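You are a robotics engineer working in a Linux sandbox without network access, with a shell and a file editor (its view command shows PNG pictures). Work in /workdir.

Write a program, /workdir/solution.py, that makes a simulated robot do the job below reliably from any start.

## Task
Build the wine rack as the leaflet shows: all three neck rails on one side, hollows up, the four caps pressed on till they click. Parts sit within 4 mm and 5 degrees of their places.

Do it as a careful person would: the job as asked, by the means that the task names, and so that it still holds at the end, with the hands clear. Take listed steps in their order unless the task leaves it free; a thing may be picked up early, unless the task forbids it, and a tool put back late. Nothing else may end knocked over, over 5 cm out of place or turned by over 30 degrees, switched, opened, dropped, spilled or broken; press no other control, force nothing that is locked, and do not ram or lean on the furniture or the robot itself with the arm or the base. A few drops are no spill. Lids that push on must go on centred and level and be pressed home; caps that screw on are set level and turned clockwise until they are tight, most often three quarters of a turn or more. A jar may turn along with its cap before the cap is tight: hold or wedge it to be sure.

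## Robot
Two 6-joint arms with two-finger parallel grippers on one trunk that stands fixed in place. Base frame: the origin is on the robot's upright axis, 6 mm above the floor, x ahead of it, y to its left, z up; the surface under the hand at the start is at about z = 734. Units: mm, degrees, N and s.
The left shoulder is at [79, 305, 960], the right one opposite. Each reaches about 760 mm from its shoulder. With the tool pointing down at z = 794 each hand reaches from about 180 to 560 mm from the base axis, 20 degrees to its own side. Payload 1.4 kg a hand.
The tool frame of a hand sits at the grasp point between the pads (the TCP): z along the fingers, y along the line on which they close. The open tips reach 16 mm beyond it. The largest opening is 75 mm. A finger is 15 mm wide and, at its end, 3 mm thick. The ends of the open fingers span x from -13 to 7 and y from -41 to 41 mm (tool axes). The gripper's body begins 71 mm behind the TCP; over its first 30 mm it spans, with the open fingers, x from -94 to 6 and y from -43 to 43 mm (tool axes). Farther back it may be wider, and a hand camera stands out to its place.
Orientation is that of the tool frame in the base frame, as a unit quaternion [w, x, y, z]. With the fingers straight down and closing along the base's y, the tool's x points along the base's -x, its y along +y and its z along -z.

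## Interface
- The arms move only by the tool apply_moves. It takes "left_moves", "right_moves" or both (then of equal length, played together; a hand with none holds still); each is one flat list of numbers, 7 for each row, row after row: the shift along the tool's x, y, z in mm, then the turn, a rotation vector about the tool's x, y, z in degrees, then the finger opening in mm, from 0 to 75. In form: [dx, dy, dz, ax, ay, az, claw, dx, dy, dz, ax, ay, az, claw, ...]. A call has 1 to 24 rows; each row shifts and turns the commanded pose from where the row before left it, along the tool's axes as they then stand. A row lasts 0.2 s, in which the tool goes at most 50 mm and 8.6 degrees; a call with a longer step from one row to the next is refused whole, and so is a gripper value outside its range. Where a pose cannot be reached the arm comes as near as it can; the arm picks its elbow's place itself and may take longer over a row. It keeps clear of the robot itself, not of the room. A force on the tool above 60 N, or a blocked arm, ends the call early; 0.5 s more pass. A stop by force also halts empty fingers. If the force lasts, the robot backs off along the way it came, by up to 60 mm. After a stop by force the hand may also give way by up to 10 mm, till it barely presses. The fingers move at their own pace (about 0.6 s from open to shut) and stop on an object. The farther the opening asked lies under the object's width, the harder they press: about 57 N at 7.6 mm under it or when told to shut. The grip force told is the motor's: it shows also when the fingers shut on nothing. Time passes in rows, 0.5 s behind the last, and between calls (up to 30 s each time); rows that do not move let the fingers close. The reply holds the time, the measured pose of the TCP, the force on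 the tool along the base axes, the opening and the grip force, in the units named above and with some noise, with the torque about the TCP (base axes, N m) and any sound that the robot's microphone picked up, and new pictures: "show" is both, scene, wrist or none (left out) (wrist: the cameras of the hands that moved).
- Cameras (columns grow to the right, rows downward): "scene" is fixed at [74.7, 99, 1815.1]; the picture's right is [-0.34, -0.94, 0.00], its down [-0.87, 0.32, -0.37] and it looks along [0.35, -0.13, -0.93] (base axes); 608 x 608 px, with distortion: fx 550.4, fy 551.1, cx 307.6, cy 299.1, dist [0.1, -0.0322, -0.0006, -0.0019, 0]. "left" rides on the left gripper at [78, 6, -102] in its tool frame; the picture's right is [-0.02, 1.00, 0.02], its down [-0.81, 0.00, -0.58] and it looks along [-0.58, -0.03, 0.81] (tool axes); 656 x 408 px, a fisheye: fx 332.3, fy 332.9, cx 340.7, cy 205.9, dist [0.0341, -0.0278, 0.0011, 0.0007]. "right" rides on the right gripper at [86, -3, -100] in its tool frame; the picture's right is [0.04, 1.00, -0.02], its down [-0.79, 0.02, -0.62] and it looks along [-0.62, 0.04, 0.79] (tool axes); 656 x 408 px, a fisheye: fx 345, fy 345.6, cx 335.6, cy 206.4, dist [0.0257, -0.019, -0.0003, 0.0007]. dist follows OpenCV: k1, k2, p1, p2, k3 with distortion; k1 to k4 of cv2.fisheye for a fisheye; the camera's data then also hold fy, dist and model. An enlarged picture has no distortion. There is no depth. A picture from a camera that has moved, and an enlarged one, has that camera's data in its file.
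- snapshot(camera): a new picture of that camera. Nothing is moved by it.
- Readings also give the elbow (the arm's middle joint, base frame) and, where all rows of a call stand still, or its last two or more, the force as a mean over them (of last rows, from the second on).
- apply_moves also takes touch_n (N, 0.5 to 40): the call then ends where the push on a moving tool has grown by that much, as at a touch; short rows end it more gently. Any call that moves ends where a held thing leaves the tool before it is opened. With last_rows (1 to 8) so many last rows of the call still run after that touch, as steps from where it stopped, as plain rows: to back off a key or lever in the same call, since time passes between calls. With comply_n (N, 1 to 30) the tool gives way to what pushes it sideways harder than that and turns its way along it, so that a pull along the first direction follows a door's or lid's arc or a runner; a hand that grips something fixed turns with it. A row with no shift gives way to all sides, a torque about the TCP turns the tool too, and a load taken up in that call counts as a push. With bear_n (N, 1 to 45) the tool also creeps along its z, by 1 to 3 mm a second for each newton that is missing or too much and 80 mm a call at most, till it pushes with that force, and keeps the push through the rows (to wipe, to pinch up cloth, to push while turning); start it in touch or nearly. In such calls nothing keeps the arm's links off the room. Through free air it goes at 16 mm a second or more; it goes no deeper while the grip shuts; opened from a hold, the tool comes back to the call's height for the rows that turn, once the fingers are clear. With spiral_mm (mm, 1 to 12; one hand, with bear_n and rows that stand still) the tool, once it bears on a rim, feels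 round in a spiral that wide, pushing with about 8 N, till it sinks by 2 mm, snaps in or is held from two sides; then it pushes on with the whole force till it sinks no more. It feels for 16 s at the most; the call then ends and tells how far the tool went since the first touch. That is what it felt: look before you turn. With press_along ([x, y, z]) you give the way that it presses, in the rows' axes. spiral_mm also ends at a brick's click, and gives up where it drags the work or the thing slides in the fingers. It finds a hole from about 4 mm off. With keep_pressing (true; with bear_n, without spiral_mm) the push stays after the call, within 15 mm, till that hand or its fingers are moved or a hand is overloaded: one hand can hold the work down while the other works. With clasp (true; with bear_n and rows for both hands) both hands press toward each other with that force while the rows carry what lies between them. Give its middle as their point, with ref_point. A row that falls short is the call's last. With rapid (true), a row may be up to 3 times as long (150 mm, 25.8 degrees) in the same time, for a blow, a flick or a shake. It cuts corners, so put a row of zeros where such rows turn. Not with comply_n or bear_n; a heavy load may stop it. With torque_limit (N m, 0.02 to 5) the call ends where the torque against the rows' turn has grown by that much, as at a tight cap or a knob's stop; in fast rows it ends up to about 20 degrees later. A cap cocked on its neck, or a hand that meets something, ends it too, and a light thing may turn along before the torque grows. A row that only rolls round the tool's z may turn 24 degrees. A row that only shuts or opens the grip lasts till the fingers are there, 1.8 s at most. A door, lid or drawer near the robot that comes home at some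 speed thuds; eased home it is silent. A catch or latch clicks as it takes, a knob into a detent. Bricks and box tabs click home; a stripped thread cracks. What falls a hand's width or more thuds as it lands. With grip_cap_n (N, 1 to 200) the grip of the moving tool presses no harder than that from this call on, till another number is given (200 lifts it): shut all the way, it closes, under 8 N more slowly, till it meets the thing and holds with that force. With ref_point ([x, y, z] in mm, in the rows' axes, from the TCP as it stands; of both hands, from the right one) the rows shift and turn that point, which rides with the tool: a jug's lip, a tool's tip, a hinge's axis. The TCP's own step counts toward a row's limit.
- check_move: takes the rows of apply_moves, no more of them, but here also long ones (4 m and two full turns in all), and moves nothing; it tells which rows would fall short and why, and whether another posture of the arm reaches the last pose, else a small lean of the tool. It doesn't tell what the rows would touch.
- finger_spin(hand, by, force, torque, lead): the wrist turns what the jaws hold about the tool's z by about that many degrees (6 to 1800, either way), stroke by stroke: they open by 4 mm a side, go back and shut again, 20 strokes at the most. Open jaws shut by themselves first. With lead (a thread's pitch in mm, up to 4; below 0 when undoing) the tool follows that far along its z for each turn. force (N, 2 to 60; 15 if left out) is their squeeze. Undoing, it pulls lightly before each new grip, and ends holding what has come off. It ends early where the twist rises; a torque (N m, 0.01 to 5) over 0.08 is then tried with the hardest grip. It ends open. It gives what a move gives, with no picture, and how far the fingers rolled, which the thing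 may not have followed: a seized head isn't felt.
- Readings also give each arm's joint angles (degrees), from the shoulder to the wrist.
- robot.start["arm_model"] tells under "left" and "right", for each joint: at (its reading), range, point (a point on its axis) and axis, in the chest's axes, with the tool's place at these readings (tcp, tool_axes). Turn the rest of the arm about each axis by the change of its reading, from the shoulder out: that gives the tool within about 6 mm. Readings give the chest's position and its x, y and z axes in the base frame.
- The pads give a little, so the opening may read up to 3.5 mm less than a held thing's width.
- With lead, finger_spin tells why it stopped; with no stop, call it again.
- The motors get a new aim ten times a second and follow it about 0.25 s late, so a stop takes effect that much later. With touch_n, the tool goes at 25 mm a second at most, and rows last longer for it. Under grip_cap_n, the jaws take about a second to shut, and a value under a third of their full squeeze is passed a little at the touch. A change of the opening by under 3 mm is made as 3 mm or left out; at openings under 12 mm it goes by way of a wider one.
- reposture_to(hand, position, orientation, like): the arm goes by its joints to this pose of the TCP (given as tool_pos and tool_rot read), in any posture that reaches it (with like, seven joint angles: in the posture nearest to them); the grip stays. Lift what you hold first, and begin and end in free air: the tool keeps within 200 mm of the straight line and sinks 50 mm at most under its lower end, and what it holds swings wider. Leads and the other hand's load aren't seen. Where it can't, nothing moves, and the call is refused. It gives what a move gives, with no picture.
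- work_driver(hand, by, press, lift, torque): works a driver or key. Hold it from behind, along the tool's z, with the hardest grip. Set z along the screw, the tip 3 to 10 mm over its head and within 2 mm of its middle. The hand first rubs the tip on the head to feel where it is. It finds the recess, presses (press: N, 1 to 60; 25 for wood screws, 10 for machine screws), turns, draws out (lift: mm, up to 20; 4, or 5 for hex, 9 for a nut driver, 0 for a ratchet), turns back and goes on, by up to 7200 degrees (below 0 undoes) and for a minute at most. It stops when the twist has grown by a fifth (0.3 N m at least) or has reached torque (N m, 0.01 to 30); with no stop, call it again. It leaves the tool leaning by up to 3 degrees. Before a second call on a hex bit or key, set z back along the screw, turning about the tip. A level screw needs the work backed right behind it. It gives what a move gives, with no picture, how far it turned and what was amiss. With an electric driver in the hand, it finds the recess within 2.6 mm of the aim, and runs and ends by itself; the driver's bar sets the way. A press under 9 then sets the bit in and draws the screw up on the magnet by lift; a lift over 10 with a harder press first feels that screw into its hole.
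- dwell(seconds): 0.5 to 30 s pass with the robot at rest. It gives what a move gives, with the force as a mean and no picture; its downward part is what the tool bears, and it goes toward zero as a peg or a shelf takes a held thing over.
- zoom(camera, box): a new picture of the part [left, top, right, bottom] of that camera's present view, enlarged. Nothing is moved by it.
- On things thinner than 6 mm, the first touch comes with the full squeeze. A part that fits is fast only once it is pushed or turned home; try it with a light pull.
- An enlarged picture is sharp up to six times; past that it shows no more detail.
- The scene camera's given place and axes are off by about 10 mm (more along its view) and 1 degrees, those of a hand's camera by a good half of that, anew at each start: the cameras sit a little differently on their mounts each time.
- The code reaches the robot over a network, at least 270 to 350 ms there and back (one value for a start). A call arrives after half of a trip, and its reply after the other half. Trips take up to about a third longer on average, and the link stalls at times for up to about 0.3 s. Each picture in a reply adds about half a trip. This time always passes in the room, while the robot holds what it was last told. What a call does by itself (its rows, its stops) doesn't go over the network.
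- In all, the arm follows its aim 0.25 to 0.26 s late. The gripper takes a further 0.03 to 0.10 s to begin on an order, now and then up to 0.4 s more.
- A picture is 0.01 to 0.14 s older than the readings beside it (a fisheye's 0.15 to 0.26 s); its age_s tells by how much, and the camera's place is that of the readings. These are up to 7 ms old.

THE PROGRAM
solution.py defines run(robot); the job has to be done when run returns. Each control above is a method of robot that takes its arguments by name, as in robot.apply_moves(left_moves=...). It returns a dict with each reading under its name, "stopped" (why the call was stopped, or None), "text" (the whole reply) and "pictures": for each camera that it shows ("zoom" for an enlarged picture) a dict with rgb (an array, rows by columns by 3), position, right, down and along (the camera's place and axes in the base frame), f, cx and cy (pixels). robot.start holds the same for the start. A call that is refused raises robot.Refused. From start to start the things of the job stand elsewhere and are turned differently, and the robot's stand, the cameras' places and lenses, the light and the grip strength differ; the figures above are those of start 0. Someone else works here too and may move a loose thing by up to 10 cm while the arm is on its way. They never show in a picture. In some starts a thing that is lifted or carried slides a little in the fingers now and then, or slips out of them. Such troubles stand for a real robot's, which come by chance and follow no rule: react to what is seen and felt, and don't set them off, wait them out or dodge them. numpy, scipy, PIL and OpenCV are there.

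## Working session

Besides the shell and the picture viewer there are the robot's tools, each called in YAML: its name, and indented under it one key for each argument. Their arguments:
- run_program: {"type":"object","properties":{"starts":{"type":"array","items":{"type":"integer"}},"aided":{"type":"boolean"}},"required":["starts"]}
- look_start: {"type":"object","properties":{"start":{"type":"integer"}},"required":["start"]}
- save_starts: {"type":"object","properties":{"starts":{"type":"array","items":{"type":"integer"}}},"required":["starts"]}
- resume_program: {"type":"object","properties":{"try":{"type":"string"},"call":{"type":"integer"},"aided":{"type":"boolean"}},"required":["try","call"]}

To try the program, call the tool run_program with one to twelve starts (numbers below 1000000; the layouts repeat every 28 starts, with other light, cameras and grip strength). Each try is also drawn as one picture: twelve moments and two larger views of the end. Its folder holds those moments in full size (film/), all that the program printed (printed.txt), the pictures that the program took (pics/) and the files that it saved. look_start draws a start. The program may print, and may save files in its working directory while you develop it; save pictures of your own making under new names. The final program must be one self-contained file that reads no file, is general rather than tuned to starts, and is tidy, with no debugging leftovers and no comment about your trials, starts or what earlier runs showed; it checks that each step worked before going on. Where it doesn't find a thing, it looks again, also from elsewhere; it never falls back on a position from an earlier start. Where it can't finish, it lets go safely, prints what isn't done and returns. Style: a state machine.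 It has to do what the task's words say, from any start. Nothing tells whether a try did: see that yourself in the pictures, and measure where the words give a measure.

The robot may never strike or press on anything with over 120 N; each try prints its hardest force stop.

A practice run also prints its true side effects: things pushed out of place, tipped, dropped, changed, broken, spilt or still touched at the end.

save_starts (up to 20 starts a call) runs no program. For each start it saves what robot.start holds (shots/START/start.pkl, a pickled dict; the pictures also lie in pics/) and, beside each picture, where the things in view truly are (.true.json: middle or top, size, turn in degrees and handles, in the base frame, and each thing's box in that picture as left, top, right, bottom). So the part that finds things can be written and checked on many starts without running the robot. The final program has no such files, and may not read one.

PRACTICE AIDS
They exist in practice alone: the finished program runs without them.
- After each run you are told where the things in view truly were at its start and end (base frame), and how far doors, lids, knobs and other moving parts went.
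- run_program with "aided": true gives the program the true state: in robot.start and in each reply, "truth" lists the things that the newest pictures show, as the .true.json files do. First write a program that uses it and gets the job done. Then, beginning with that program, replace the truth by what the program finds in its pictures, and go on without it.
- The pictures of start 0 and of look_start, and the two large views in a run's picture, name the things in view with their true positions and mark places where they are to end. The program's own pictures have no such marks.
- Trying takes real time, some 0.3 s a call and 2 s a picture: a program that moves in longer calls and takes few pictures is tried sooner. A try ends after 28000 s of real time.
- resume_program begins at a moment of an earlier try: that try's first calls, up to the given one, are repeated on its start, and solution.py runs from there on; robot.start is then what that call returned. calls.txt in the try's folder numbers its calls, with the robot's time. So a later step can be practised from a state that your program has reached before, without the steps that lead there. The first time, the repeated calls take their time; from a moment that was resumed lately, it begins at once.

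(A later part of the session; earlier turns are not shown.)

```bash
cd /workdir; cat src/50_find.py src/70_arms.py
```

```text
# ---------------------------------------------------------------- finding the parts

CELL = 3.
MAP = np.stack(np.meshgrid(np.arange(60, 1020, CELL), np.arange(-690, 900, CELL), indexing='ij'), -1)
HOLDER_HEIGHT, HOLDER_PITCH = 8., 56.      # of the plate that the uprights come on


def table_redness(views):
    """The redness under which one camera shows the table, its least red large area."""
    counts, bins = np.histogram(np.concatenate([view.redness()[view.open] for view in views]), 150, (-1.2, .3))
    counts = ndimage.gaussian_filter1d(counts.astype(float), 3)
    peaks = (counts == ndimage.maximum_filter1d(counts, 15)) & (counts > .15 * counts.max())
    return bins[np.argmax(peaks)] + .13


def cover_map(world, views, height):
    """For each cell: 0 where bare table shows, 1 where only unknown things do, NaN where nothing does."""
    points = np.dstack([MAP, np.full(MAP.shape[:2], world.table + height)]).astype(np.float32)
    shown = [view.lookup(view.open * (1 + view.bare.astype(np.uint8)), view.project(points)) for view in views]
    cover = np.where(np.max(shown, 0) == 2, 0, np.nan).astype(np.float32)
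    cover[MAP[..., 0] < SHELF.high[0] + 20] = np.nan
    for value, code in ((0, 2), (1, 1)):
        for view, codes in zip(views, shown):
            ask = np.isnan(cover) & (codes == code)
            ask[ask] = ~world.hidden(view.pose[:3, 3], points[ask])
            cover[ask] = value
    return cover


def on_map(values, points):
    i = np.clip((points[..., :2] - MAP[0, 0]) / CELL + .5, 0, np.array(values.shape) - 1).astype(int)
    return values[i[..., 0], i[..., 1]]


def distance_to(cells):
    """Signed distance of each cell from a region of the map."""
    outer, inner = (cv2.distanceTransform(c.astype(np.uint8), cv2.DIST_L2, 5) for c in (~cells, cells))
    return CELL * np.clip(outer - inner, -1e3, 1e3)


def box_mean(image, length, width, yaw):
    """The mean of a map over a turned rectangle round each cell."""
    n = int(np.hypot(length, width) / 2 / CELL)
    offsets = CELL * np.stack(np.mgrid[-n:n + 1, -n:n + 1], -1) @ turn('z', yaw)[:2, :2]
    kernel = (np.abs(offsets) <= (length / 2, width / 2)).all(-1).astype(np.float32)
    return cv2.filter2D(image, -1, kernel / kernel.sum())


def footprint(cover, size, yaw, rim):
    """For each cell: the cover inside a rectangle of this size, and in a band round it."""
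    inner, tight, wide = (box_mean(cover, *(size + extra), yaw) for extra in (-rim, rim, 3 * rim))
    share = float(np.prod(size + rim) / np.prod(size + 3 * rim))
    return inner, (wide - share * tight) / (1 - share)


def edge_score(kind, poses, scale, views, pieces, smeared, hidden=None):
    """For each pose of a part: how much of its outline, less what is hidden, lies on edges of the pictures."""
    edges = SHAPES[kind].edges
    found = expected = 0
    for view in views:
        in_camera = inv(view.pose) @ poses
        eyes = -(in_camera[:, None, :3, 3] @ in_camera[:, :3, :3])[:, 0] / scale
        shown, bounding = visible_pieces(edges, eyes, view.focal[0])
        sums = np.cumsum(shown * (.5 + .5 * bounding) * norm(edges[:, 1]))
        ends = sums[len(edges) - 1::len(edges)]
        lengths = np.diff(ends, prepend=0)
        picks = np.searchsorted(sums, ends[:, None] - lengths[:, None] * (np.arange(pieces) + .5) / pieces)
        middle, step = (edges[:, k][picks % len(edges)] * scale for k in (0, 1))
        uv = view.pixels(carry(in_camera, middle))
        direction = view.pixels(carry(in_camera, middle + unit(step))) - uv
        weight = view.lookup(view.open, uv) * norm(direction) / pieces
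        if hidden:
            weight[weight > 0] *= ~hidden(view.pose[:3, 3], carry(poses, middle)[weight > 0])
        found += (weight * view.edge_support(uv, direction, smeared)).sum(1)
        expected += weight.sum(1)
    return found / (expected + .1)


def edge_scores(world, kind, poses, views, pieces, smeared=True):
    return in_batches(lambda some: edge_score(kind, some, world.scale, views, pieces, smeared), poses, 300)


def climb(world, kind, poses, views, aslant=False):
    """Nudges poses ever less to where their outlines fit best, dropping the poorer ones. Gives the best score and pose."""
    (length, _, height), rounds, count = SHAPES[kind].size, 5 + len(poses) // 4, 40 + 10 * len(poses)
    for width, kept in zip(np.geomspace(5, .35, rounds), np.geomspace(len(poses), 1, rounds).astype(int)):
        steps = np.hstack([np.zeros((6, 1, kept)), width * world.random.normal(size=(6, count // kept, kept))])
        (x, y, yaw), (z, pitch, roll) = steps[:3], aslant * steps[3:]
        if kind not in ROUND:   # some tries go far lengthwise, where the outline tells least
            far = world.random.random(x.shape) < width / 8
            x, (y, z, yaw, pitch, roll) = x * (1 + 2 * far), np.array([y, z, yaw, pitch, roll]) * ~far
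        tries = (poses[:kept] @ shift(x, y, z + height / 2) @ turn('z', yaw * 100 / max(length, 40)) @ turn('y', pitch / 2)
                 @ turn('x', 2 * roll * (proper(kind) in BARS)) @ shift(z=-height / 2))
        score = edge_scores(world, kind, tries.reshape(-1, 4, 4), views, 100, width > 1.5).reshape(len(tries), -1)
        order = np.argsort(-score.max(0))
        poses = tries[score.argmax(0)[order], order]
    return score.max(), poses[0]


def guess_base(world, view):
    """The large rectangle with bare table round it that is most like the base: score and pose."""
    yaws = np.arange(0, 180, 6)
    cover = np.nan_to_num(cover_map(world, [view], BOARD), nan=.55)
    prints = (footprint(cover, SHAPES['base'].size[:2] * world.scale, yaw, 24) for yaw in yaws)
    score = np.array([2 * inside[::2, ::2] - around[::2, ::2] - 1 for inside, around in prints])
    k, i, j = np.unravel_index(np.argsort(-score, axis=None)[:1500], score.shape)
    poses = shift(*MAP[2 * i, 2 * j].T, world.table) @ turn('z', yaws[k])
    score = score[k, i, j] + edge_scores(world, 'base', poses, [view], 80)
    return score.max(), poses[score.argmax()]


def lies_aslant(pose):
    return pose[2, 2] < 1 - 1e-9


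def vacant(world, poses):
    return world.distance(poses[..., :3, 3] + 10 * Z, world.resting()) > 7


def search(world, kinds, views, cover, floor):
    """Yields (pose, kind) for parts of these kinds on the covered cells, the clearest first."""
    size = SHAPES[kinds[0]].size[:2] * world.scale
    cover, places = np.nan_to_num(cover, nan=.8), []
    for yaw in range(0, 180, 180 if kinds[0] in ROUND else 3):
        inside, around = footprint(cover, size, yaw, 8)
        fit = (inside > .88) & ((around < .85) | (floor > 0))
        places.append(np.c_[MAP[fit], np.full(fit.sum(), yaw), around[fit] + world.random.random(fit.sum())])
    places = np.concatenate(places)
    x, y, yaw, _ = places[np.argsort(places[:, 3])[:20000]].T
    poses = shift(x, y, world.table + on_map(floor, np.c_[x, y])) @ turn('z', yaw)
    poses = poses[vacant(world, poses)]
    score = edge_scores(world, kinds[0], poses, views, 24)
    while len(poses):
        best = score.argmax()
        fit = max(((*climb(world, kind, poses[[best]], views), kind) for kind in kinds), key=lambda f: f[0])
        yield fit[1:]
        apart = (np.abs(carry(inv(fit[1]), poses[:, :3, 3])[:, :2]) > .9 * size).any(1)
        apart[best] = False
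        poses, score = poses[apart], score[apart]


def search_dropped(world, kinds, views, cells):
    """Yields (pose, kind) for a part that lies over these cells on one of its sides, level or aslant on other things."""
    def guesses(kind, aslant, n=30000):
        length, _, height = SHAPES[kind].size * world.scale
        spine = np.outer(np.linspace(-.42, .42, 7), length * X) + height / 2 * Z
        near, far = aslant * np.maximum(0, world.random.uniform(-25, 52, (2, n)))
        yaw, roll, along = world.random.uniform((0, -35, -.4), (360, 35, .4), (n, 3)).T
        poses = (shift(*world.random.choice(cells, n).T, world.table + (near + far) / 2) @ turn('z', yaw)
                 @ shift(along * length) @ turn('y', (near - far) / length / RAD)
                 @ turn('x', aslant * roll * (proper(kind) in BARS)))
        for view in views:
            poses = poses[~view.lookup(view.bare & view.open, view.project(carry(poses, spine))).any(1)]
        return poses[world.distance(carry(poses, spine), world.resting()).min(1) > -4][:3000]

    for aslant in (False, True)[:1 + (proper(kinds[0]) != 'cap')]:
        seeds = []
        for kind in kinds:
            poses = np.concatenate([guesses(kind, aslant) for _ in range(4)])
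            for pieces, kept in ((24, 600), (100, 40)):
                poses = poses[np.argsort(-edge_scores(world, kind, poses, views, pieces))[:kept]]
            if len(poses):
                seeds.append(climb(world, kind, poses, views, aslant)[1])
        for kind in kinds if seeds else ():     # one side may be mistaken for another
            yield climb(world, kind, np.array(4 * seeds), views, aslant)[1], kind


class Room:
    """Distance maps of what is not a part: the table's rim, the uprights' holder, tall things, the wall."""

    def __init__(self, cover, uprights):
        regions, _ = ndimage.label(distance_to(cover == 0) < -8)
        sizes = np.bincount(regions.ravel())
        bare = MAP[(regions > 0) & (sizes[regions] > .05 * sizes[1:].max())]
        corners = cv2.boxPoints(cv2.minAreaRect(bare.astype(np.float32)))
        middles = (corners + np.roll(corners, 1, 0)) / 2
        normals = unit(middles - corners.mean(0))
        beyond = MAP @ normals.T - (middles * normals).sum(1) - 8
        self.rim = -beyond.max(-1)
        large = distance_to(distance_to((cover == 1) & (self.rim > 0)) < -33) < 38
        cells = np.zeros(cover.shape, bool)
        for place in uprights:
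            cells |= norm(MAP - place[:2]) < 75
        self.holder = distance_to(ndimage.binary_opening(cells & (cover != 0) & (self.rim > 0), np.ones((15, 15))))
        self.tall = distance_to(large & (cover != 0) & ~cells)
        self.wall = -beyond[..., normals[:, 1].argmax()]


def calibrate_cameras(world, views):
    """Fits the fingers in the mean of each camera's pictures, where all else is washed out."""
    for side in SIDES:
        own = [view for view in views if view.side == side]
        mean = copy.copy(own[0])
        mean.rgb, mean.gap = np.mean([view.rgb for view in own], 0), np.mean([view.gap for view in own])
        mean.grain = np.inf     # lifted shadows would make the dark fingers look thinner
        world.mounts[side] = inv(mean.reading) @ mean.pose
        world.observe(mean)
        for view in own:
            view.mask_hand(world.mount(side))
        world.table_redness[side] = table_redness(own)
        for view in own:
            world.prepare(view)


def find_base(world, views):
    """Finds the base with each hand's camera, and by it the errors of both arms. None if it doesn't show."""
    twins = []
    for side in SIDES:
        world.parts.clear()
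        guesses = sorted(((*guess_base(world, view), view) for view in views if view.side == side),
                         key=lambda guess: -guess[0])
        twins.append(world.add('base', guesses[0][1], 25 * ON_TABLE))
        for doubt, (_, _, view) in itertools.product((12, 4), guesses):
            world.observe(view, doubt)
    world.fuse(*twins)
    for side in SIDES:
        length, share = np.transpose([world.observe(view)[twins[1]] for view in views if view.side == side])
        if length @ share <= .6 * length.sum():
            return None
    return twins[1]


def lacking(world, kinds):
    return sum(KIT[kind] for kind in kinds) - sum(proper(part.kind) in kinds for part in world.parts)


def places_of(world, kinds):
    return np.array([world.pose(part)[:2, 3] for part in world.parts if part.kind in kinds])


def find_parts(world, views, known_room=None):
    """Adds the parts of the kit that are still lacking and show in the views. Gives the room round them."""
    for kinds in (RAILS, UPRIGHTS, ('side tie',), ('cap',), ()):
        if not lacking(world, kinds) and (kinds or known_room):
            continue
        cover = cover_map(world, views, 4)
        room = known_room or Room(cover, places_of(world, UPRIGHTS))
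        if not kinds:
            return room
        cover[(room.rim < -10) | (room.tall < 5) & (kinds[0] in ('side tie', 'cap'))] = 0
        floor = np.zeros(cover.shape)
        cells = MAP[(distance_to(cover == 1) < -4) & (room.holder > 0) & (room.tall > 0) & (room.rim > 0)]
        sought = [search_dropped(world, [form for form in (*BARS, *FALLEN) if proper(form) == kind], views, cells)
                  for kind in kinds if known_room and len(cells) and lacking(world, (kind,))]
        if kinds == UPRIGHTS:
            cover = cover * cover_map(world, views, SLEEVE)
            floor = HOLDER_HEIGHT * ((room.holder < 0) | (known_room is None))
        fits = [fit for found in (search(world, kinds, views, cover, floor), *sought)
                for fit in itertools.islice(found, 2 * lacking(world, kinds) + 2)]
        for least in (.6, .55 if kinds[0] in BARS else .45):    # the clear ones first, as they may hide the others
            scores = [edge_score(kind, pose[None], world.scale, views, 100, False, world.hidden)[0]
                      - .08 * (kind in FALLEN) - .04 * lies_aslant(pose) for pose, kind in fits if lacking(world, kinds)]
            for score, (pose, kind) in sorted(zip(scores, fits), key=lambda fit: -fit[0]):
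                if kind in UPRIGHTS:
                    kind = max(UPRIGHTS, key=lambda twin: lacking(world, (twin,)))
                if score > least and lacking(world, (proper(kind),)) and vacant(world, pose):
                    world.add(kind, pose, 1.5 * ON_TABLE + np.array([0, 0, 1, .4, .4, 0]) * (kind in UPRIGHTS))


def sort_uprights(world):
    """The uprights look alike, but come in two rows: the lower ones in front, and behind those that take the caps."""
    places, fits = places_of(world, UPRIGHTS), []
    slots = np.transpose(grid((-.5, .5), (-1.5, -.5, .5, 1.5))) * HOLDER_PITCH * world.scale
    for turned in slots @ turn('z', np.arange(-88, 90, 4))[:, :2, :2]:
        cost = np.minimum(norm(places[:, None] - places.mean(0) - turned), .7 * HOLDER_PITCH) ** 2
        i, j = linear_sum_assignment(cost)
        fits.append((cost[i, j].sum(), (slots[j, 0] > 0).tolist()))
    for part, behind in zip([part for part in world.parts if part.kind in UPRIGHTS], min(fits)[1]):
        part.kind = UPRIGHTS[behind]
# ---------------------------------------------------------------- driving the arms

JOINT_GIVE = np.array([.2, .21, .27, 3.5, 3.5, 3.5])    # degrees for each N m
FREE_LAG, BLOCKED_LAG = 7, 13       # how far a hand trails its command: in free air at most, held up at least


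class Trouble(Exception):
    """A step did not go as planned."""


def miss(a, b):
    """How far two poses are apart: mm, with a degree counting as two."""
    return norm(untwist(inv(a) @ b) * (1, 1, 1, 2, 2, 2))


class Arms:
    """Sends rows to the robot, and keeps track of what each hand was told and what it reads."""

    def __init__(self, robot, world):
        self.robot, self.world, self.reply = robot, world, robot.start
        self.command = dict(world.readings)
        self.opening = {side: 75. for side in SIDES}
        self.clicked = False

    def gap(self, side):
        return self.reply[side + '_finger_gap']

    def force(self, side):
        return np.array(self.reply.get(side + '_mean force', self.reply[side + '_force']))

    def lag(self, side):
        return miss(self.command[side], self.world.readings[side])

    def check_free(self, side):
        if self.lag(side) > BLOCKED_LAG:
            raise Trouble(f'something holds up the {side} hand')

    def send(self, paths, rest=2, **options):
        """Leads the command of each given hand through its poses, one to a row."""
        rows = {}
        for side, poses in paths.items():
            poses = [self.command[side], *poses]
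            steps = [untwist(inv(a) @ b) for a, b in zip(poses, poses[1:])] + [np.zeros(6)] * rest
            rows[side] = np.c_[steps, np.full(len(steps), self.opening[side])]
            self.command[side] = poses[-1]
        for chunk in np.array_split(np.arange(len(steps)), -(-len(steps) // 24)):
            self.reply = self.robot.apply_moves(
                **{side + '_moves': rows[side][chunk].ravel().tolist() for side in rows}, **options)
            for side in SIDES:
                self.world.moved(side, read_pose(self.reply, side))
            self.clicked |= 'snap' in self.reply['text']
            why = self.reply['stopped'] or ('out of reach' in self.reply['text'] and 'a pose was out of reach')
            if why:
                self.command.update({side: self.world.readings[side] for side in paths})
                raise Trouble(why)

    def reading_at(self, side, poses):
        """What a tool reads when it truly is at these poses."""
        q = self.world.joints(side, poses)
        if not np.isfinite(q).all():
            raise Trouble('a pose is out of reach')
        return links_at(side, q)[6]

    def follow(self, side, postures):
        """Takes the joints through these postures, halting briefly at each."""
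        rows = []
        for a, b in zip(postures, postures[1:]):
            n = int(max(np.abs(b - a) @ JOINT_TRAVEL / 32, np.abs(b - a).sum() / 8)) + 2
            rows += [*np.linspace(a, b, n + 1)[1:], b]
        poses = links_at(side, np.array(rows))[6]
        if self.lag(side) > FREE_LAG:       # a stop has left the command elsewhere
            self.command[side] = self.world.readings[side]
        self.send({side: [*between(self.command[side], poses[0], 40), *poses[1:]]})
        self.check_free(side)

    def swing(self, side, reading):
        """Takes the joints straight to where the tool reads so, high over the table."""
        self.follow(side, joints_for(side, np.array([self.command[side], reading])))

    def move(self, side, goal, step=10, share=1.):
        """Moves a hand's command by a share of what is left to the goal, in rows of this step."""
        left = untwist(inv(self.world.readings[side]) @ self.reading_at(side, goal))
        self.send({side: between(self.command[side], self.command[side] @ twist(share * left), step)})

    def steer(self, side, goal, tolerance=1.2):
        """Moves through free air again and again, as the joints' friction leaves each move a little off."""
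        for share in (1, 1, .7, .7, .7):
            if miss(self.world.hand(side), goal) > tolerance:
                self.move(side, goal, share=share)
                self.check_free(side)

    def bear_down(self, side, newtons):
        """Adds to a hand's push, straight down: each joint is aimed ahead by as much as it will give."""
        links = self.world.links(side, joints_for(side, self.world.readings[side]))
        levers = (inv(adjoint(shift(*links[6][:3, 3]))) @ joint_screws(links))[2] / RAD / 1000
        aim = links_at(side, joints_for(side, self.command[side]) - JOINT_GIVE * levers * newtons)[6]
        self.send({side: between(self.command[side], aim, 3)}, rest=3)

    def relax(self, *sides):
        """Tells the hands to stay where they are, so that they stop pushing."""
        for side in sides:
            self.send({side: between(self.command[side], self.world.readings[side], 5)})

    def set_fingers(self, opening, *sides):
        if any(abs(self.opening[side] - opening) > 1 for side in sides):
            self.opening.update(dict.fromkeys(sides, float(opening)))
            self.send({side: [] for side in sides}, rest=4)

    def view(self, side):
        """What the hand's camera shows, once the arm is at rest."""
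        self.send({side: []}, show='wrist')
        return View(side, self.reply['pictures'][side], self.reply)
```

```bash
cd /workdir; sed -n 1,250p src/60_plan.py
```

```text
# ---------------------------------------------------------------- planning

HOVER = 11.     # between a held part and what it is about to meet
DETOUR = 16.    # the cost of putting a part down and taking it anew
NEVER = 1e3     # the cost of what can't be done
RAKE = 45.      # how far a part that no grip reaches is drawn over the table

# How each kind is held: the height of the pinch on the part, the part's width there,
# how far from the fingertips the pinch lies, and the height at which the pinched sides end.
HOLDS = {**dict.fromkeys(RAILS, (20, 22, 13, 34)), **dict.fromkeys(UPRIGHTS, (92, 12, 13, 126)),
         'side tie': (7, 22, 6, 12), 'cap': (9, 26, 7, 19), 'base': (48, 12, 13, 74),
         **{kind: (top - 5 if SHAPES[kind].rolls else top / 2, width, 6, top)
            for kind in FALLEN for _, width, top in [SHAPES[kind].size]}}
BY_PEG = {**dict.fromkeys(UPRIGHTS, 145), 'base': 55}   # kinds held by a peg, and the headroom that they need
PARKED = {'left': tool_pose(178, 399, 1000, 40), 'right': tool_pose(110, -445, 1000, -70)}


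def opening_for(kind, scale):
    return HOLDS[kind][1] * scale + 16


def lean_of(grip):
    return np.degrees(np.abs(np.arcsin(grip[..., 2, 1])))


def backed_off(tools, distance, upward):
    """Tool poses this far up, or back along the fingers; leaning fingers go back more steeply."""
    return shift(z=distance) @ tools if upward else tools @ shift(0, distance * tools[..., 2, 1] / 2, -distance)


def grips_for(kind, scale, awkward=False):
    """Poses of the tool in a part's frame, and what each costs. Awkward ones serve only to fetch it."""
    height, width, depth, top = HOLDS[kind] * np.array([scale, scale, 1, scale])
    tilts, leans, yaws, places = np.arange(-35, 41, 5), [0], [0], [0, -45, 45] if kind in BARS else [0]
    length, from_top = SHAPES[kind].size[0], kind in FALLEN and proper(kind) in ROUND
    if kind in BY_PEG:
        tilts = np.arange(-35, 61, 5)
    elif from_top:
        tilts, yaws, places = np.arange(-40, 51, 5), (0, 180), 4 - length * np.array([.11, .25, .38])
    elif awkward:
        tilts, leans = np.arange(-45, 51, 5), np.arange(-40, 41, 8 if kind in RAILS else 4)
        places = [0] if kind == 'cap' else (length / 2 - 35) * np.array([0, -1, 1])
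    tilt, lean, yaw, along = grid(tilts, leans, yaws, places)
    height = height - 7 * (kind in RAILS) * (np.abs(along) == 45)     # under a hollow
    grips = (shift(along * scale, 0, height) @ turn('x', lean) @ tool_pose(0, 0, 0, yaw, tilt)
             @ shift(.36 * depth - .5, 0, depth - FINGER[0, 0]))
    tip = carry(grips, finger_corners(1, 0)[0, :2])[..., 2].min(1)
    slope = np.tan(np.radians(np.abs(lean)))
    lift = np.maximum(0, np.maximum(2.5, 1 + (width / 2 + 5) * slope) - tip)
    grips = shift(0, -lift * np.sign(lean) * slope, lift) @ grips
    cost = ((tilt - 10) / 30) ** 2 + np.abs(lean) / 2 + np.abs(along) / 20
    cost += DETOUR * from_top * (grips[:, 0, 2] > -.45)     # such a grip can't stand it up
    pinches = tip + lift + width / 2 * slope < top - 4
    return grips[pinches], cost[pinches]


def hooks_for(kind, scale):
    """Poses of the shut fingers behind a part, in its frame, from which they draw it along y."""
    _, width, _, top = np.multiply(HOLDS[kind], scale)
    tilt, lean, yaw = grid(np.arange(-40, 41, 10), (30, 40, 50), (0, 180))
    return (shift(0, -width / 2 - lean / 3, top - 7 + np.abs(tilt) / 14) @ turn('x', -lean)
            @ tool_pose(0, 0, 0, yaw, tilt) @ shift(z=-FINGER[0, 0]))


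def squared(kind, grip):
    """The grip as it becomes when the closing pads have pushed the part square between them."""
    across = unit(grip[:3, 1] * (kind in ROUND, 1, 0))
    grip = grip.copy()
    grip[:3, :3] = Rotation.align_vectors(across, grip[:3, 1])[0].as_matrix() @ grip[:3, :3]
    return shift(*-(grip[:3, 3] @ across) * across) @ grip


def turns_of(kind):
    """The turns about its upright axis that leave a part, or a peg of the base, the same to the fingers."""
    return turn('z', np.arange(0, 360, 180 if proper(kind) in BARS else 20 if kind in KIT else 360))


def hand_balls(gap, mount):
    """Balls that fill the fingers, the gripper and the camera: x, y, z and radius in the tool frame."""
    balls = [(x, y, -86, 17) for x in (-78, -55, -32, -10) for y in (-28, 0, 28)]
    balls += [(-44, 0, z, 33) for z in (-115, -140, -166)]
    balls += [(*carry(mount, (0, 0, -10)), 21), (45, 0, -125, 16), (10, 0, -125, 16)]
    for z in (14.5, 9, 2, -6, -15, -26, -39, -56):
        front, rear, thick = (np.interp(-z, -FINGER[:, 0], FINGER[:, k]) for k in (1, 2, 3))
        balls += [(x, sign * (gap + thick) / 2, z, thick / 2)
                  for x in np.linspace(front - thick / 3, rear + thick / 2, 3 + (z < -10)) for sign in (-1, 1)]
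    return np.array(balls)


def part_balls(kind, scale):
    """Balls that fill a part, in its own frame."""
    size = SHAPES[kind].size * scale
    radius = min(size) / 2
    x, y, z = grid(*(np.linspace(radius, length - radius, round(length / 20)) - length / 2 for length in size))
    return np.c_[x, y, z + size[2] / 2, np.full(len(x), max(radius, 11))]


@dataclass
class Errand:
    """One hand takes a part to its seat, or to a spot on the table on the way there."""
    cost: float
    side: str
    part: Part
    grip: np.ndarray    # the tool in the part's frame
    turn: np.ndarray    # the part in the frame of the seat or the spot
    seat: Seat
    spot: np.ndarray = None
    raking: bool = False
    misses: int = 0

    def __lt__(self, other):
        return self.cost < other.cost


@dataclass
class Slide:
    """Both hands slide the base through the poses of a sweep, once the blockers are out of its way."""
    sweep: np.ndarray
    blockers: list
    grips: dict


class Planner:
    """Finds grips, spots and ways that the arms can reach without touching anything."""

    def __init__(self, world, room, steps):
        self.world, self.room, self.steps = world, room, steps
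        self.seats, self.slide = sum(steps, []), None

    def body(self, side, q, gap):
        """The middles and radii of balls that fill an arm at the postures q: as it truly is, and as it reads."""
        balls = {6: hand_balls(gap, self.world.mount(side)), **ARM_BALLS}
        points = [np.concatenate([carry(links[k], np.array(own)[:, :3]) for k, own in balls.items()], 1)
                  for links in (self.world.links(side, q), links_at(side, q))]
        return np.array(points), np.concatenate(list(balls.values()))[:, 3]

    @staticmethod
    def apart(one, other):
        """The gap between two arms' bodies, judged by their large balls and their fingertips."""
        (a, r), (b, s) = ((points[..., (radii > 15) | (radii < 2), :], radii[(radii > 15) | (radii < 2)])
                          for points, radii in (one, other))
        squares = (a ** 2).sum(3)[..., None] + (b ** 2).sum(3)[..., None, :] - 2 * a @ np.swapaxes(b, 2, 3)
        return (np.sqrt(squares) - r[:, None] - s).min((0, 2, 3))

    def clearance(self, side, postures, gap, things, held=None, readings=PARKED):
        """For each posture: the least room round the arm. Fingertips may come close to the table."""
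        world, room, other = self.world, self.room, OTHER[side]
        other = self.body(other, joints_for(other, readings[other])[None], 40)
        load = part_balls(held.kind, world.scale) if held else np.zeros((0, 4))
        hold = inv(world.grip(held)) if held else np.eye(4)

        def from_trunk(points, radii):
            pedestals = np.min([pedestal.distance(points) for pedestal in PEDESTALS], 0) + NEVER * (radii > 40)
            return np.minimum(SHELF.distance(points - SHELF_PLACE), pedestals)

        def least_room(q):
            (points, as_read), radii = body = self.body(side, q, gap)
            allowed = np.minimum((from_trunk(as_read, radii) - radii).min(1) - 13, self.apart(body, other) - 22)
            points = np.concatenate([points, carry(world.links(side, q)[6] @ hold, load[:, :3])], 1)
            radii, height = np.r_[radii, load[:, 3]], points[..., 2] - world.table
            distance = np.min([world.distance(points, things), from_trunk(points, radii), on_map(room.wall, points),
                               height + 12 * (radii < 4), np.maximum(on_map(room.holder, points), height - 35),
                               on_map(room.tall, points) + np.minimum(.2 * height, 25)], 0)
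            return np.minimum((distance - radii).min(1), allowed)

        return in_batches(least_room, postures, 400)

    def strain(self, side, tools, lift):
        """The joints at each tool pose and on the way up or back from it, and the cost of nearing their limits."""
        q = self.world.joints(side, backed_off(tools[..., None, :, :], np.array([0, .3, 1]) * (lift or 50), lift))
        room = joint_room(q).min(-1)
        _, _, elbow, _, sway, roll = np.moveaxis(q[..., 0, :], -1, 0)
        cost = np.square([np.maximum(0, 14 - room) / 8, np.maximum(0, 48 - elbow) / 8, sway / 40, roll / 120]).sum(0)
        return q, np.where(room > 2, cost, NEVER)

    def access(self, side, kind, poses, grips, things, lift=None, margin=2):
        """For each pose of a part and each grip: the cost of getting there, and the part's best turn."""
        turns = turns_of(kind)
        q, cost = self.strain(side, poses[:, None, None] @ turns @ grips[:, None], lift or BY_PEG.get(kind))
        reached = cost < NEVER
        room = self.clearance(side, q[reached].reshape(-1, 6), opening_for(kind, self.world.scale), things)
        room = room.reshape(-1, 3).min(1)
        cost[reached] += np.where(room > margin, (np.maximum(0, 14 - room) / 6) ** 2, NEVER)
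        return cost.min(2), turns[cost.argmin(2)]

    def seat_pose(self, seat):
        """Where a seat is, or will be once the base has been slid."""
        base = self.slide.sweep[-1] if self.slide else self.world.pose(self.world.parts[0])
        return base @ scaled(seat.anchor, self.world.scale)

    def seat_lift(self, seat):
        return seat.depth * self.world.scale + HOVER

    def rack(self, seats):
        """The things that will fill these seats."""
        return [(seat.kind, self.seat_pose(seat)) for seat in seats]

    def open_seats(self):
        """The empty seats of the first step that isn't done."""
        return next(filter(None, ([seat for seat in step if not seat.part] for step in self.steps)), [])

    def surroundings(self, seat):
        """What will stand about when the step of this seat begins."""
        if seat in self.open_seats() and not self.slide:
            return self.world.resting()
        earlier = itertools.takewhile(lambda step: seat not in step, self.steps)
        return self.rack([Seat('base', np.eye(4), 0), *itertools.chain(*earlier)])

    def placing(self, side, seat, grips, ghosts=()):
        poses, things = self.seat_pose(seat)[None], self.surroundings(seat) + list(ghosts)
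        cost, turns = self.access(side, seat.kind, poses, grips, things, self.seat_lift(seat))
        return cost[0], turns[0]

    def picking(self, side, part, grips, things):
        """The cost of each grip on a part. Once the part has given trouble, other and roomier grips get a chance."""
        pose = self.world.pose(part)[None]
        cost, turns = self.access(side, part.kind, pose, grips, things, margin=2 + 2 * (part.troubles % 4))
        return cost[0] + self.world.random.uniform(0, 3 * part.troubles, len(grips)), turns[0]

    def direct(self, parts, seats):
        """For each of these like seats of one step, and each part: the best errand straight from one to the other."""
        grips, price = grips_for(seats[0].kind, self.world.scale)
        things, errands = self.surroundings(seats[0]) + self.rack(seats), {}
        for side in SIDES:
            places = {seat: self.placing(side, seat, grips) for seat in seats}
            for part in parts:
                pick, starts = self.picking(side, part, grips, things)
                for seat, (place, ends) in places.items():
                    cost = pick + place + price
                    i = cost.argmin()
                    errands.setdefault((seat, part), []).append(
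                        Errand(cost[i], side, part, starts[i] @ grips[i], ends[i] @ inv(starts[i]), seat))
        return [[min(errands[seat, part]) for part in parts] for seat in seats]

    def room_for(self, part, poses):
        """How much room a part would have on the table in each of these poses."""
        world = self.world
        things = world.resting(but=part) + self.rack(seat for seat in self.seats if not seat.part)
        things += [('base', pose) for pose in (self.slide.sweep if self.slide else ())]
        points = carry(poses, part_balls(part.kind, world.scale)[:, :3])
        return np.min([world.distance(points, things), on_map(self.room.rim, points) + 5]
                      + [on_map(values, points) - 10 for values in (self.room.holder, self.room.tall)], 0).min(1)

    def spots(self, part):
        """Poses on the table that are free for a part, with a cost for being cramped."""
        x, y, yaw = self.world.random.uniform((200, -480, 0), (600, 620, 360), (8000, 3)).T
        poses = shift(x, y, self.world.table) @ turn('z', yaw)
        room = self.room_for(part, poses)
        some = np.flatnonzero(room > 26)[:120 if part.kind in ROUND else 500]
        return poses[some], np.maximum(0, 50 - room[some]) / 10
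```

```bash
cd /workdir; sed -n 251,470p src/60_plan.py
```

```text
    def raking(self, part, seat):
        """The roomiest errand that draws a part a little way over the table; None if there is none."""
        world, errands = self.world, []
        pose, hooks = world.pose(part), hooks_for(part.kind, world.scale)
        for side, way in itertools.product(SIDES, turns_of(part.kind)):
            spot = pose @ way @ shift(0, RAKE) @ inv(way)
            q, cost = self.strain(side, np.array([pose, spot]) @ way @ hooks[:, None], None)
            for i in np.flatnonzero((cost.max(1) < NEVER) & (self.room_for(part, spot[None]) > 8)):
                room = self.clearance(side, q[i].reshape(-1, 6), 0, world.resting(but=part)).min()
                if room > 2:
                    errands.append(Errand(NEVER / 2 + cost[i].sum() - room, side, part, way @ hooks[i], np.eye(4),
                                          seat, spot, raking=True))
        return min(errands, default=None)

    def holds(self, side, part, things):
        """The best few grips by which a hand can fetch a part, with their costs."""
        if part.holder != 'table':
            return [(0, self.world.grip(part))] * (part.holder == side)
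        grips, price = grips_for(part.kind, self.world.scale, awkward=True)
        pick, starts = self.picking(side, part, grips, things)
        return [(pick[i] + price[i], starts[i] @ grips[i]) for i in np.argsort(pick + price)[:6] if pick[i] < NEVER]

    def detour(self, part, seat):
        """The best errand to a spot that brings a part nearer to going into its seat; None if there is none."""
        kind, things, held = part.kind, self.world.resting(but=part), part.holder != 'table'
        holds = {side: self.holds(side, part, things) for side in SIDES}
        if not any(holds.values()):
            hemmed_in = seat not in self.open_seats() and any(self.holds(side, part, []) for side in SIDES)
            return None if hemmed_in or kind in BY_PEG else self.raking(part, seat)
        (spots, cramped), (grips, price) = self.spots(part), grips_for(seat.kind, self.world.scale)
        onward, errands = np.full(len(spots), NEVER / (1 + (held or kind in FALLEN))), []
        for side in SIDES:      # the cost of going on from each spot: to the seat, or with a hand that has no hold yet
            place = price + self.placing(side, seat, grips)[0]
            fit = np.argsort(place)[:3]
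            for extra, about in [(0, self.surroundings(seat))] + [(DETOUR, [])] * (not holds[side]):
                pick = self.access(side, seat.kind, spots, grips[fit], things + about)[0]
                onward = np.minimum(onward, (pick + place[fit]).min(1) + extra)
        endings = [(kind, np.eye(4), onward)]
        if kind in FALLEN:      # it is stood up, or else laid down again so that it can be
            grips, price = grips_for(kind, self.world.scale)
            grips = grips[np.argsort(price)[:12]]
            again = np.min([self.access(side, kind, spots, grips, things)[0] for side in SIDES], (0, 2))
            endings = [(SHAPES[kind].before, scaled(SHAPES[kind].righted, self.world.scale), onward),
                       (kind, np.eye(4), again + .6 * NEVER)]
        for side, (becomes, stance, onward) in itertools.product(SIDES, endings if len(spots) else ()):
            for cost, grip in holds[side]:
                put, ends = self.access(side, becomes, spots, stance[None] @ (grip if held else squared(kind, grip)), things)
                total = cost + put[:, 0] + cramped + onward
                i = total.argmin()
                errands.append(Errand(total[i], side, part, grip, ends[i, 0] @ stance, seat, spots[i]))
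        return min((errand for errand in errands if errand.cost < NEVER), default=None)

    def clear_away(self, part):
        return self.detour(part, next(seat for seat in self.seats if seat.kind == proper(part.kind) and not seat.part))

    def share_out(self):
        """Allots the loose parts to the empty seats, those near the rack to the early ones. Gives the direct errands."""
        world, errands = self.world, []
        for kind in KIT:
            parts = [part for part in world.parts[1:] if part.holder == 'table' and part.kind == kind]
            steps = filter(None, ([seat for seat in step if seat.kind == kind and not seat.part] for step in self.steps))
            table = [row for seats in steps for row in self.direct(parts, seats)]
            if parts and table:
                cost = [[min(errand.cost, DETOUR) + norm((world.pose(errand.part) - self.seat_pose(errand.seat))[:2, 3])
                         / (100 + errand.seat.anchor[2, 3]) for errand in row] for row in table]
                errands += [table[i][j] for i, j in zip(*linear_sum_assignment(cost))]
        return errands

    def next_errand(self):
        """What to do next; None if nothing can be done. Detours come early, as the growing rack blocks them."""
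        errands, seats = self.share_out(), self.open_seats()
        ready = [errand for errand in errands if errand.seat in seats and errand.cost <= DETOUR]
        for errand in errands:
            if errand.cost > DETOUR and (not ready if errand.seat in seats else errand.part.detours < 3):
                detour = self.detour(errand.part, errand.seat)
                if detour and detour < errand:
                    return detour

        def hemmed_in(errand):
            grips, others = grips_for(errand.seat.kind, self.world.scale)[0], self.rack(set(seats) - {errand.seat})
            return self.placing(errand.side, errand.seat, grips, others)[0].min()

        possible = ready or [errand for errand in errands if errand.seat in seats and errand.cost < NEVER]
        return max(possible, key=hemmed_in, default=None)

    def stand_cost(self, bases):
        """How hard the top seats are to reach for each pose of the base, with a little for changing hands."""
        cost, steps, scale = np.zeros(len(bases)), self.steps, self.world.scale
        for k, seat in ((k, seat) for k in (-2, -3, -1) for seat in steps[k]):
            grips, price = grips_for(seat.kind, self.world.scale)
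            tools = (scaled(seat.anchor, scale) @ turns_of(seat.kind)[:, None] @ grips).reshape(-1, 4, 4)
            costs, below = [], [(lower.kind, scaled(lower.anchor, scale)) for lower in sum(steps[:k], [])]
            for side in SIDES:
                balls = hand_balls(40, self.world.mount(side))
                room = self.world.distance(carry(tools, balls[:, :3]), below)
                fit = np.flatnonzero((room - balls[:, 3]).min(1) > 5)
                fit = fit[np.resize(grips[:, 0, 2] > .15, len(tools))[fit] | (seat.kind in BARS)][::-2]
                extra = np.resize(price, len(tools))[fit] + ((side == 'left') != (seat.kind in RAILS))
                costs.append(in_batches(
                    lambda some: (self.strain(side, some[:, None] @ tools[fit], self.seat_lift(seat))[1] + extra).min(1),
                    bases[cost < NEVER], 100))
            cost[cost < NEVER] += np.min(costs, 0)
        return cost

    def plan_slide(self):
        """Settles where the base should stand to have all seats in reach, and how to get it there."""
        world, room, start = self.world, self.room, self.world.pose(self.world.parts[0])
        plan = np.transpose(grid(np.linspace(-.5, .5, 7), np.linspace(-.5, .5, 5), [0])) * SHAPES['base'].size

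        def sweeps_of(moves):
            x, y, yaw = np.moveaxis(np.linspace(0, moves, 7, axis=1), 2, 0)
            return shift(x, y) @ start @ turn('z', yaw)

        def effort(moves):
            points = carry(sweeps_of(moves)[:, 1:], plan * world.scale)
            free = np.minimum(on_map(room.holder, points), on_map(room.tall, points)).min(2) > np.linspace(6, 25, 6)
            overhang = np.maximum(0, -on_map(room.rim, points[:, -1]).min(1))
            possible = free.all(1) & (overhang < 35) & (points[:, -1, :, 0].min(1) > 195)
            return np.where(possible, 4 + overhang / 8 + norm(moves * (.01, .01, .04)), NEVER)

        def in_the_way(part, sweeps):
            """Which sweeps would meet a part, or leave no room for the fingers beside one that is needed last."""
            points = carry(inv(sweeps[:, 1:]) @ world.pose(part), part_balls(part.kind, world.scale)[:, :3])
            gaps = SHAPES['base'].solids[0].distance(points / world.scale).min(2)
            return (gaps.min(1) < 21) | (gaps[:, -1] < 40) & (part.kind in ('side tie', 'cap'))

        moves = world.random.uniform((290, -100, -50), (470, 330, 50), (16000, 3)) - (*start[:2, 3], 0)
        cost = in_batches(effort, moves, 1000)
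        moves[0] = cost[0] = 0
        sweeps, cost = sweeps_of(moves[cost < NEVER][:1500]), cost[cost < NEVER][:1500]
        met = np.array([in_the_way(part, sweeps) for part in world.parts[1:]])
        cost += 3 * met.sum(0) + self.stand_cost(sweeps[:, -1])
        for i in itertools.takewhile(lambda i: cost[i] < NEVER, np.argsort(cost)[:40]):
            blockers = list(itertools.compress(world.parts[1:], met[:, i]))
            things = [(part.kind, world.pose(part)) for part in world.parts[1:] if part not in blockers]
            self.slide = Slide(sweeps[i], blockers, self.two_hands(sweeps[i, ::2], things)) if i else None
            if (not i or self.slide.grips) and all(map(self.clear_away, blockers)):
                return
        self.slide = None

    def two_hands(self, sweep, things):
        """For each hand a grip on a peg of the base that serves all along the sweep; None if there is none."""
        grips, price = (values[7::2] for values in grips_for('base', self.world.scale))
        pegs = shift(*np.transpose(CORNERS) * self.world.scale)
        grips = (pegs[:, None, None] @ turns_of('base')[:, None] @ grips).reshape(-1, 4, 4)
        options = []
        for side in SIDES:
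            q, cost = self.strain(side, sweep @ grips[:, None], BY_PEG['base'])
            cost = cost.max(1) + np.resize(price, len(cost))
            for i, pose in enumerate(sweep):
                fit = np.flatnonzero(cost < NEVER)
                cost[fit] += NEVER * (self.clearance(side, q[fit, i, 0], 40, things + [('base', pose)]) < 10)
            options.append([(cost[i], grips[i], self.body(side, q[i, :, ::2].reshape(-1, 6), 40))
                            for i in np.flatnonzero(cost < NEVER)])
        for left, right in sorted(itertools.product(*options), key=lambda pair: pair[0][0] + pair[1][0])[:3000]:
            if self.apart(left[2], right[2]).min() > 30:
                return {'left': left[1], 'right': right[1]}
        return None

    def lookout(self, target):
        """A hand, and a roomy pose for it from which its camera sees this point."""
        world, options = self.world, []
        yaw, tilt, aside, distance = world.random.uniform((-180, -15, -80, 130), (180, 60, 80, 330), (600, 4)).T
        poses = tool_pose(*target, yaw, tilt) @ shift(0, aside, -distance)
        for side in SIDES:
            q = world.joints(side, poses)
            fit = np.flatnonzero(joint_room(q) > 8)
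            for i, room in zip(fit, self.clearance(side, q[fit], 75, world.resting())):
                if room > 25:
                    options.append((distance[i] + abs(tilt[i]) - 2 * min(room, 60) + world.random.uniform(0, 100), side, i))
        for _, side, i in sorted(options):
            if not world.hidden((poses[i] @ world.mount(side))[:3, 3], target[None])[0]:
                return side, poses[i]
        raise Trouble('there is no place to look from')

    def way(self, side, goal, gap, held=None):
        """Postures between which the joints can go straight, from here to a pose of the tool."""
        world, things = self.world, self.world.resting()
        ends = np.array([world.hand(side), goal])
        steps = shift(z=np.arange(0, 250, 30))[:, None]
        aside = shift(*world.random.uniform((-90, -90, 0), (90, 90, 70), (40, 3)).T)[:, None]
        raised = world.joints(side, np.r_[steps @ ends, ends @ inv(steps[1:4]), aside @ ends])
        if not np.isfinite(raised[0]).all():
            raise Trouble('a pose is out of reach')
        radius, z, tilt, share, roll = world.random.uniform((150, 830, 0, -.2, -.3), (500, 1150, 60, 1.2, 1.3), (150, 5)).T
        extra = joints_for(side, tool_pose(FOOT[side][0] + radius, FOOT[side][1], z, 0, tilt))
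        extra[:, [0, 5]] = raised[0, 0, [0, 5]] + np.c_[share, roll] * (raised[0, 1] - raised[0, 0])[[0, 5]]
        nodes = np.r_[raised.reshape(-1, 6)[2:], extra]
        nodes = np.r_[raised[0], nodes[joint_room(nodes) > 1]]
        tight = np.minimum(self.clearance(side, raised[0], gap, things, held, world.readings) - 1.5, 6)
        if tight[1] < -6:
            raise Trouble('there is no room for the arm')

        def free(q):
            away = np.maximum(0, norm((q[:, None] - raised[0]) * JOINT_TRAVEL) - 90)
            needed = np.minimum((tight + .15 * away).min(1), 20)
            return self.clearance(side, q, gap, things, held, world.readings) > needed

        nodes = nodes[free(nodes) | (np.arange(len(nodes)) < 2)]
        lengths = norm((nodes[:, None] - nodes) * JOINT_TRAVEL) + 30
        checked = set()
        for _ in range(2000):
            before = dijkstra(lengths, indices=1, return_predecessors=True)[1]
            if before[0] < 0:
                break
            path = [0]
            while path[-1] != 1:
                path.append(before[path[-1]])
            for i, j in set(zip(path, path[1:])) - checked:
                checked.add((i, j))
                if not free(np.linspace(nodes[i], nodes[j], int(lengths[i, j] / 12) + 1)[1:-1]).all():
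                    lengths[i, j] = lengths[j, i] = np.inf
            if np.isfinite(lengths[path[:-1], path[1:]]).all():
                return nodes[path]
        raise Trouble('there is no clear way for the arm')
```

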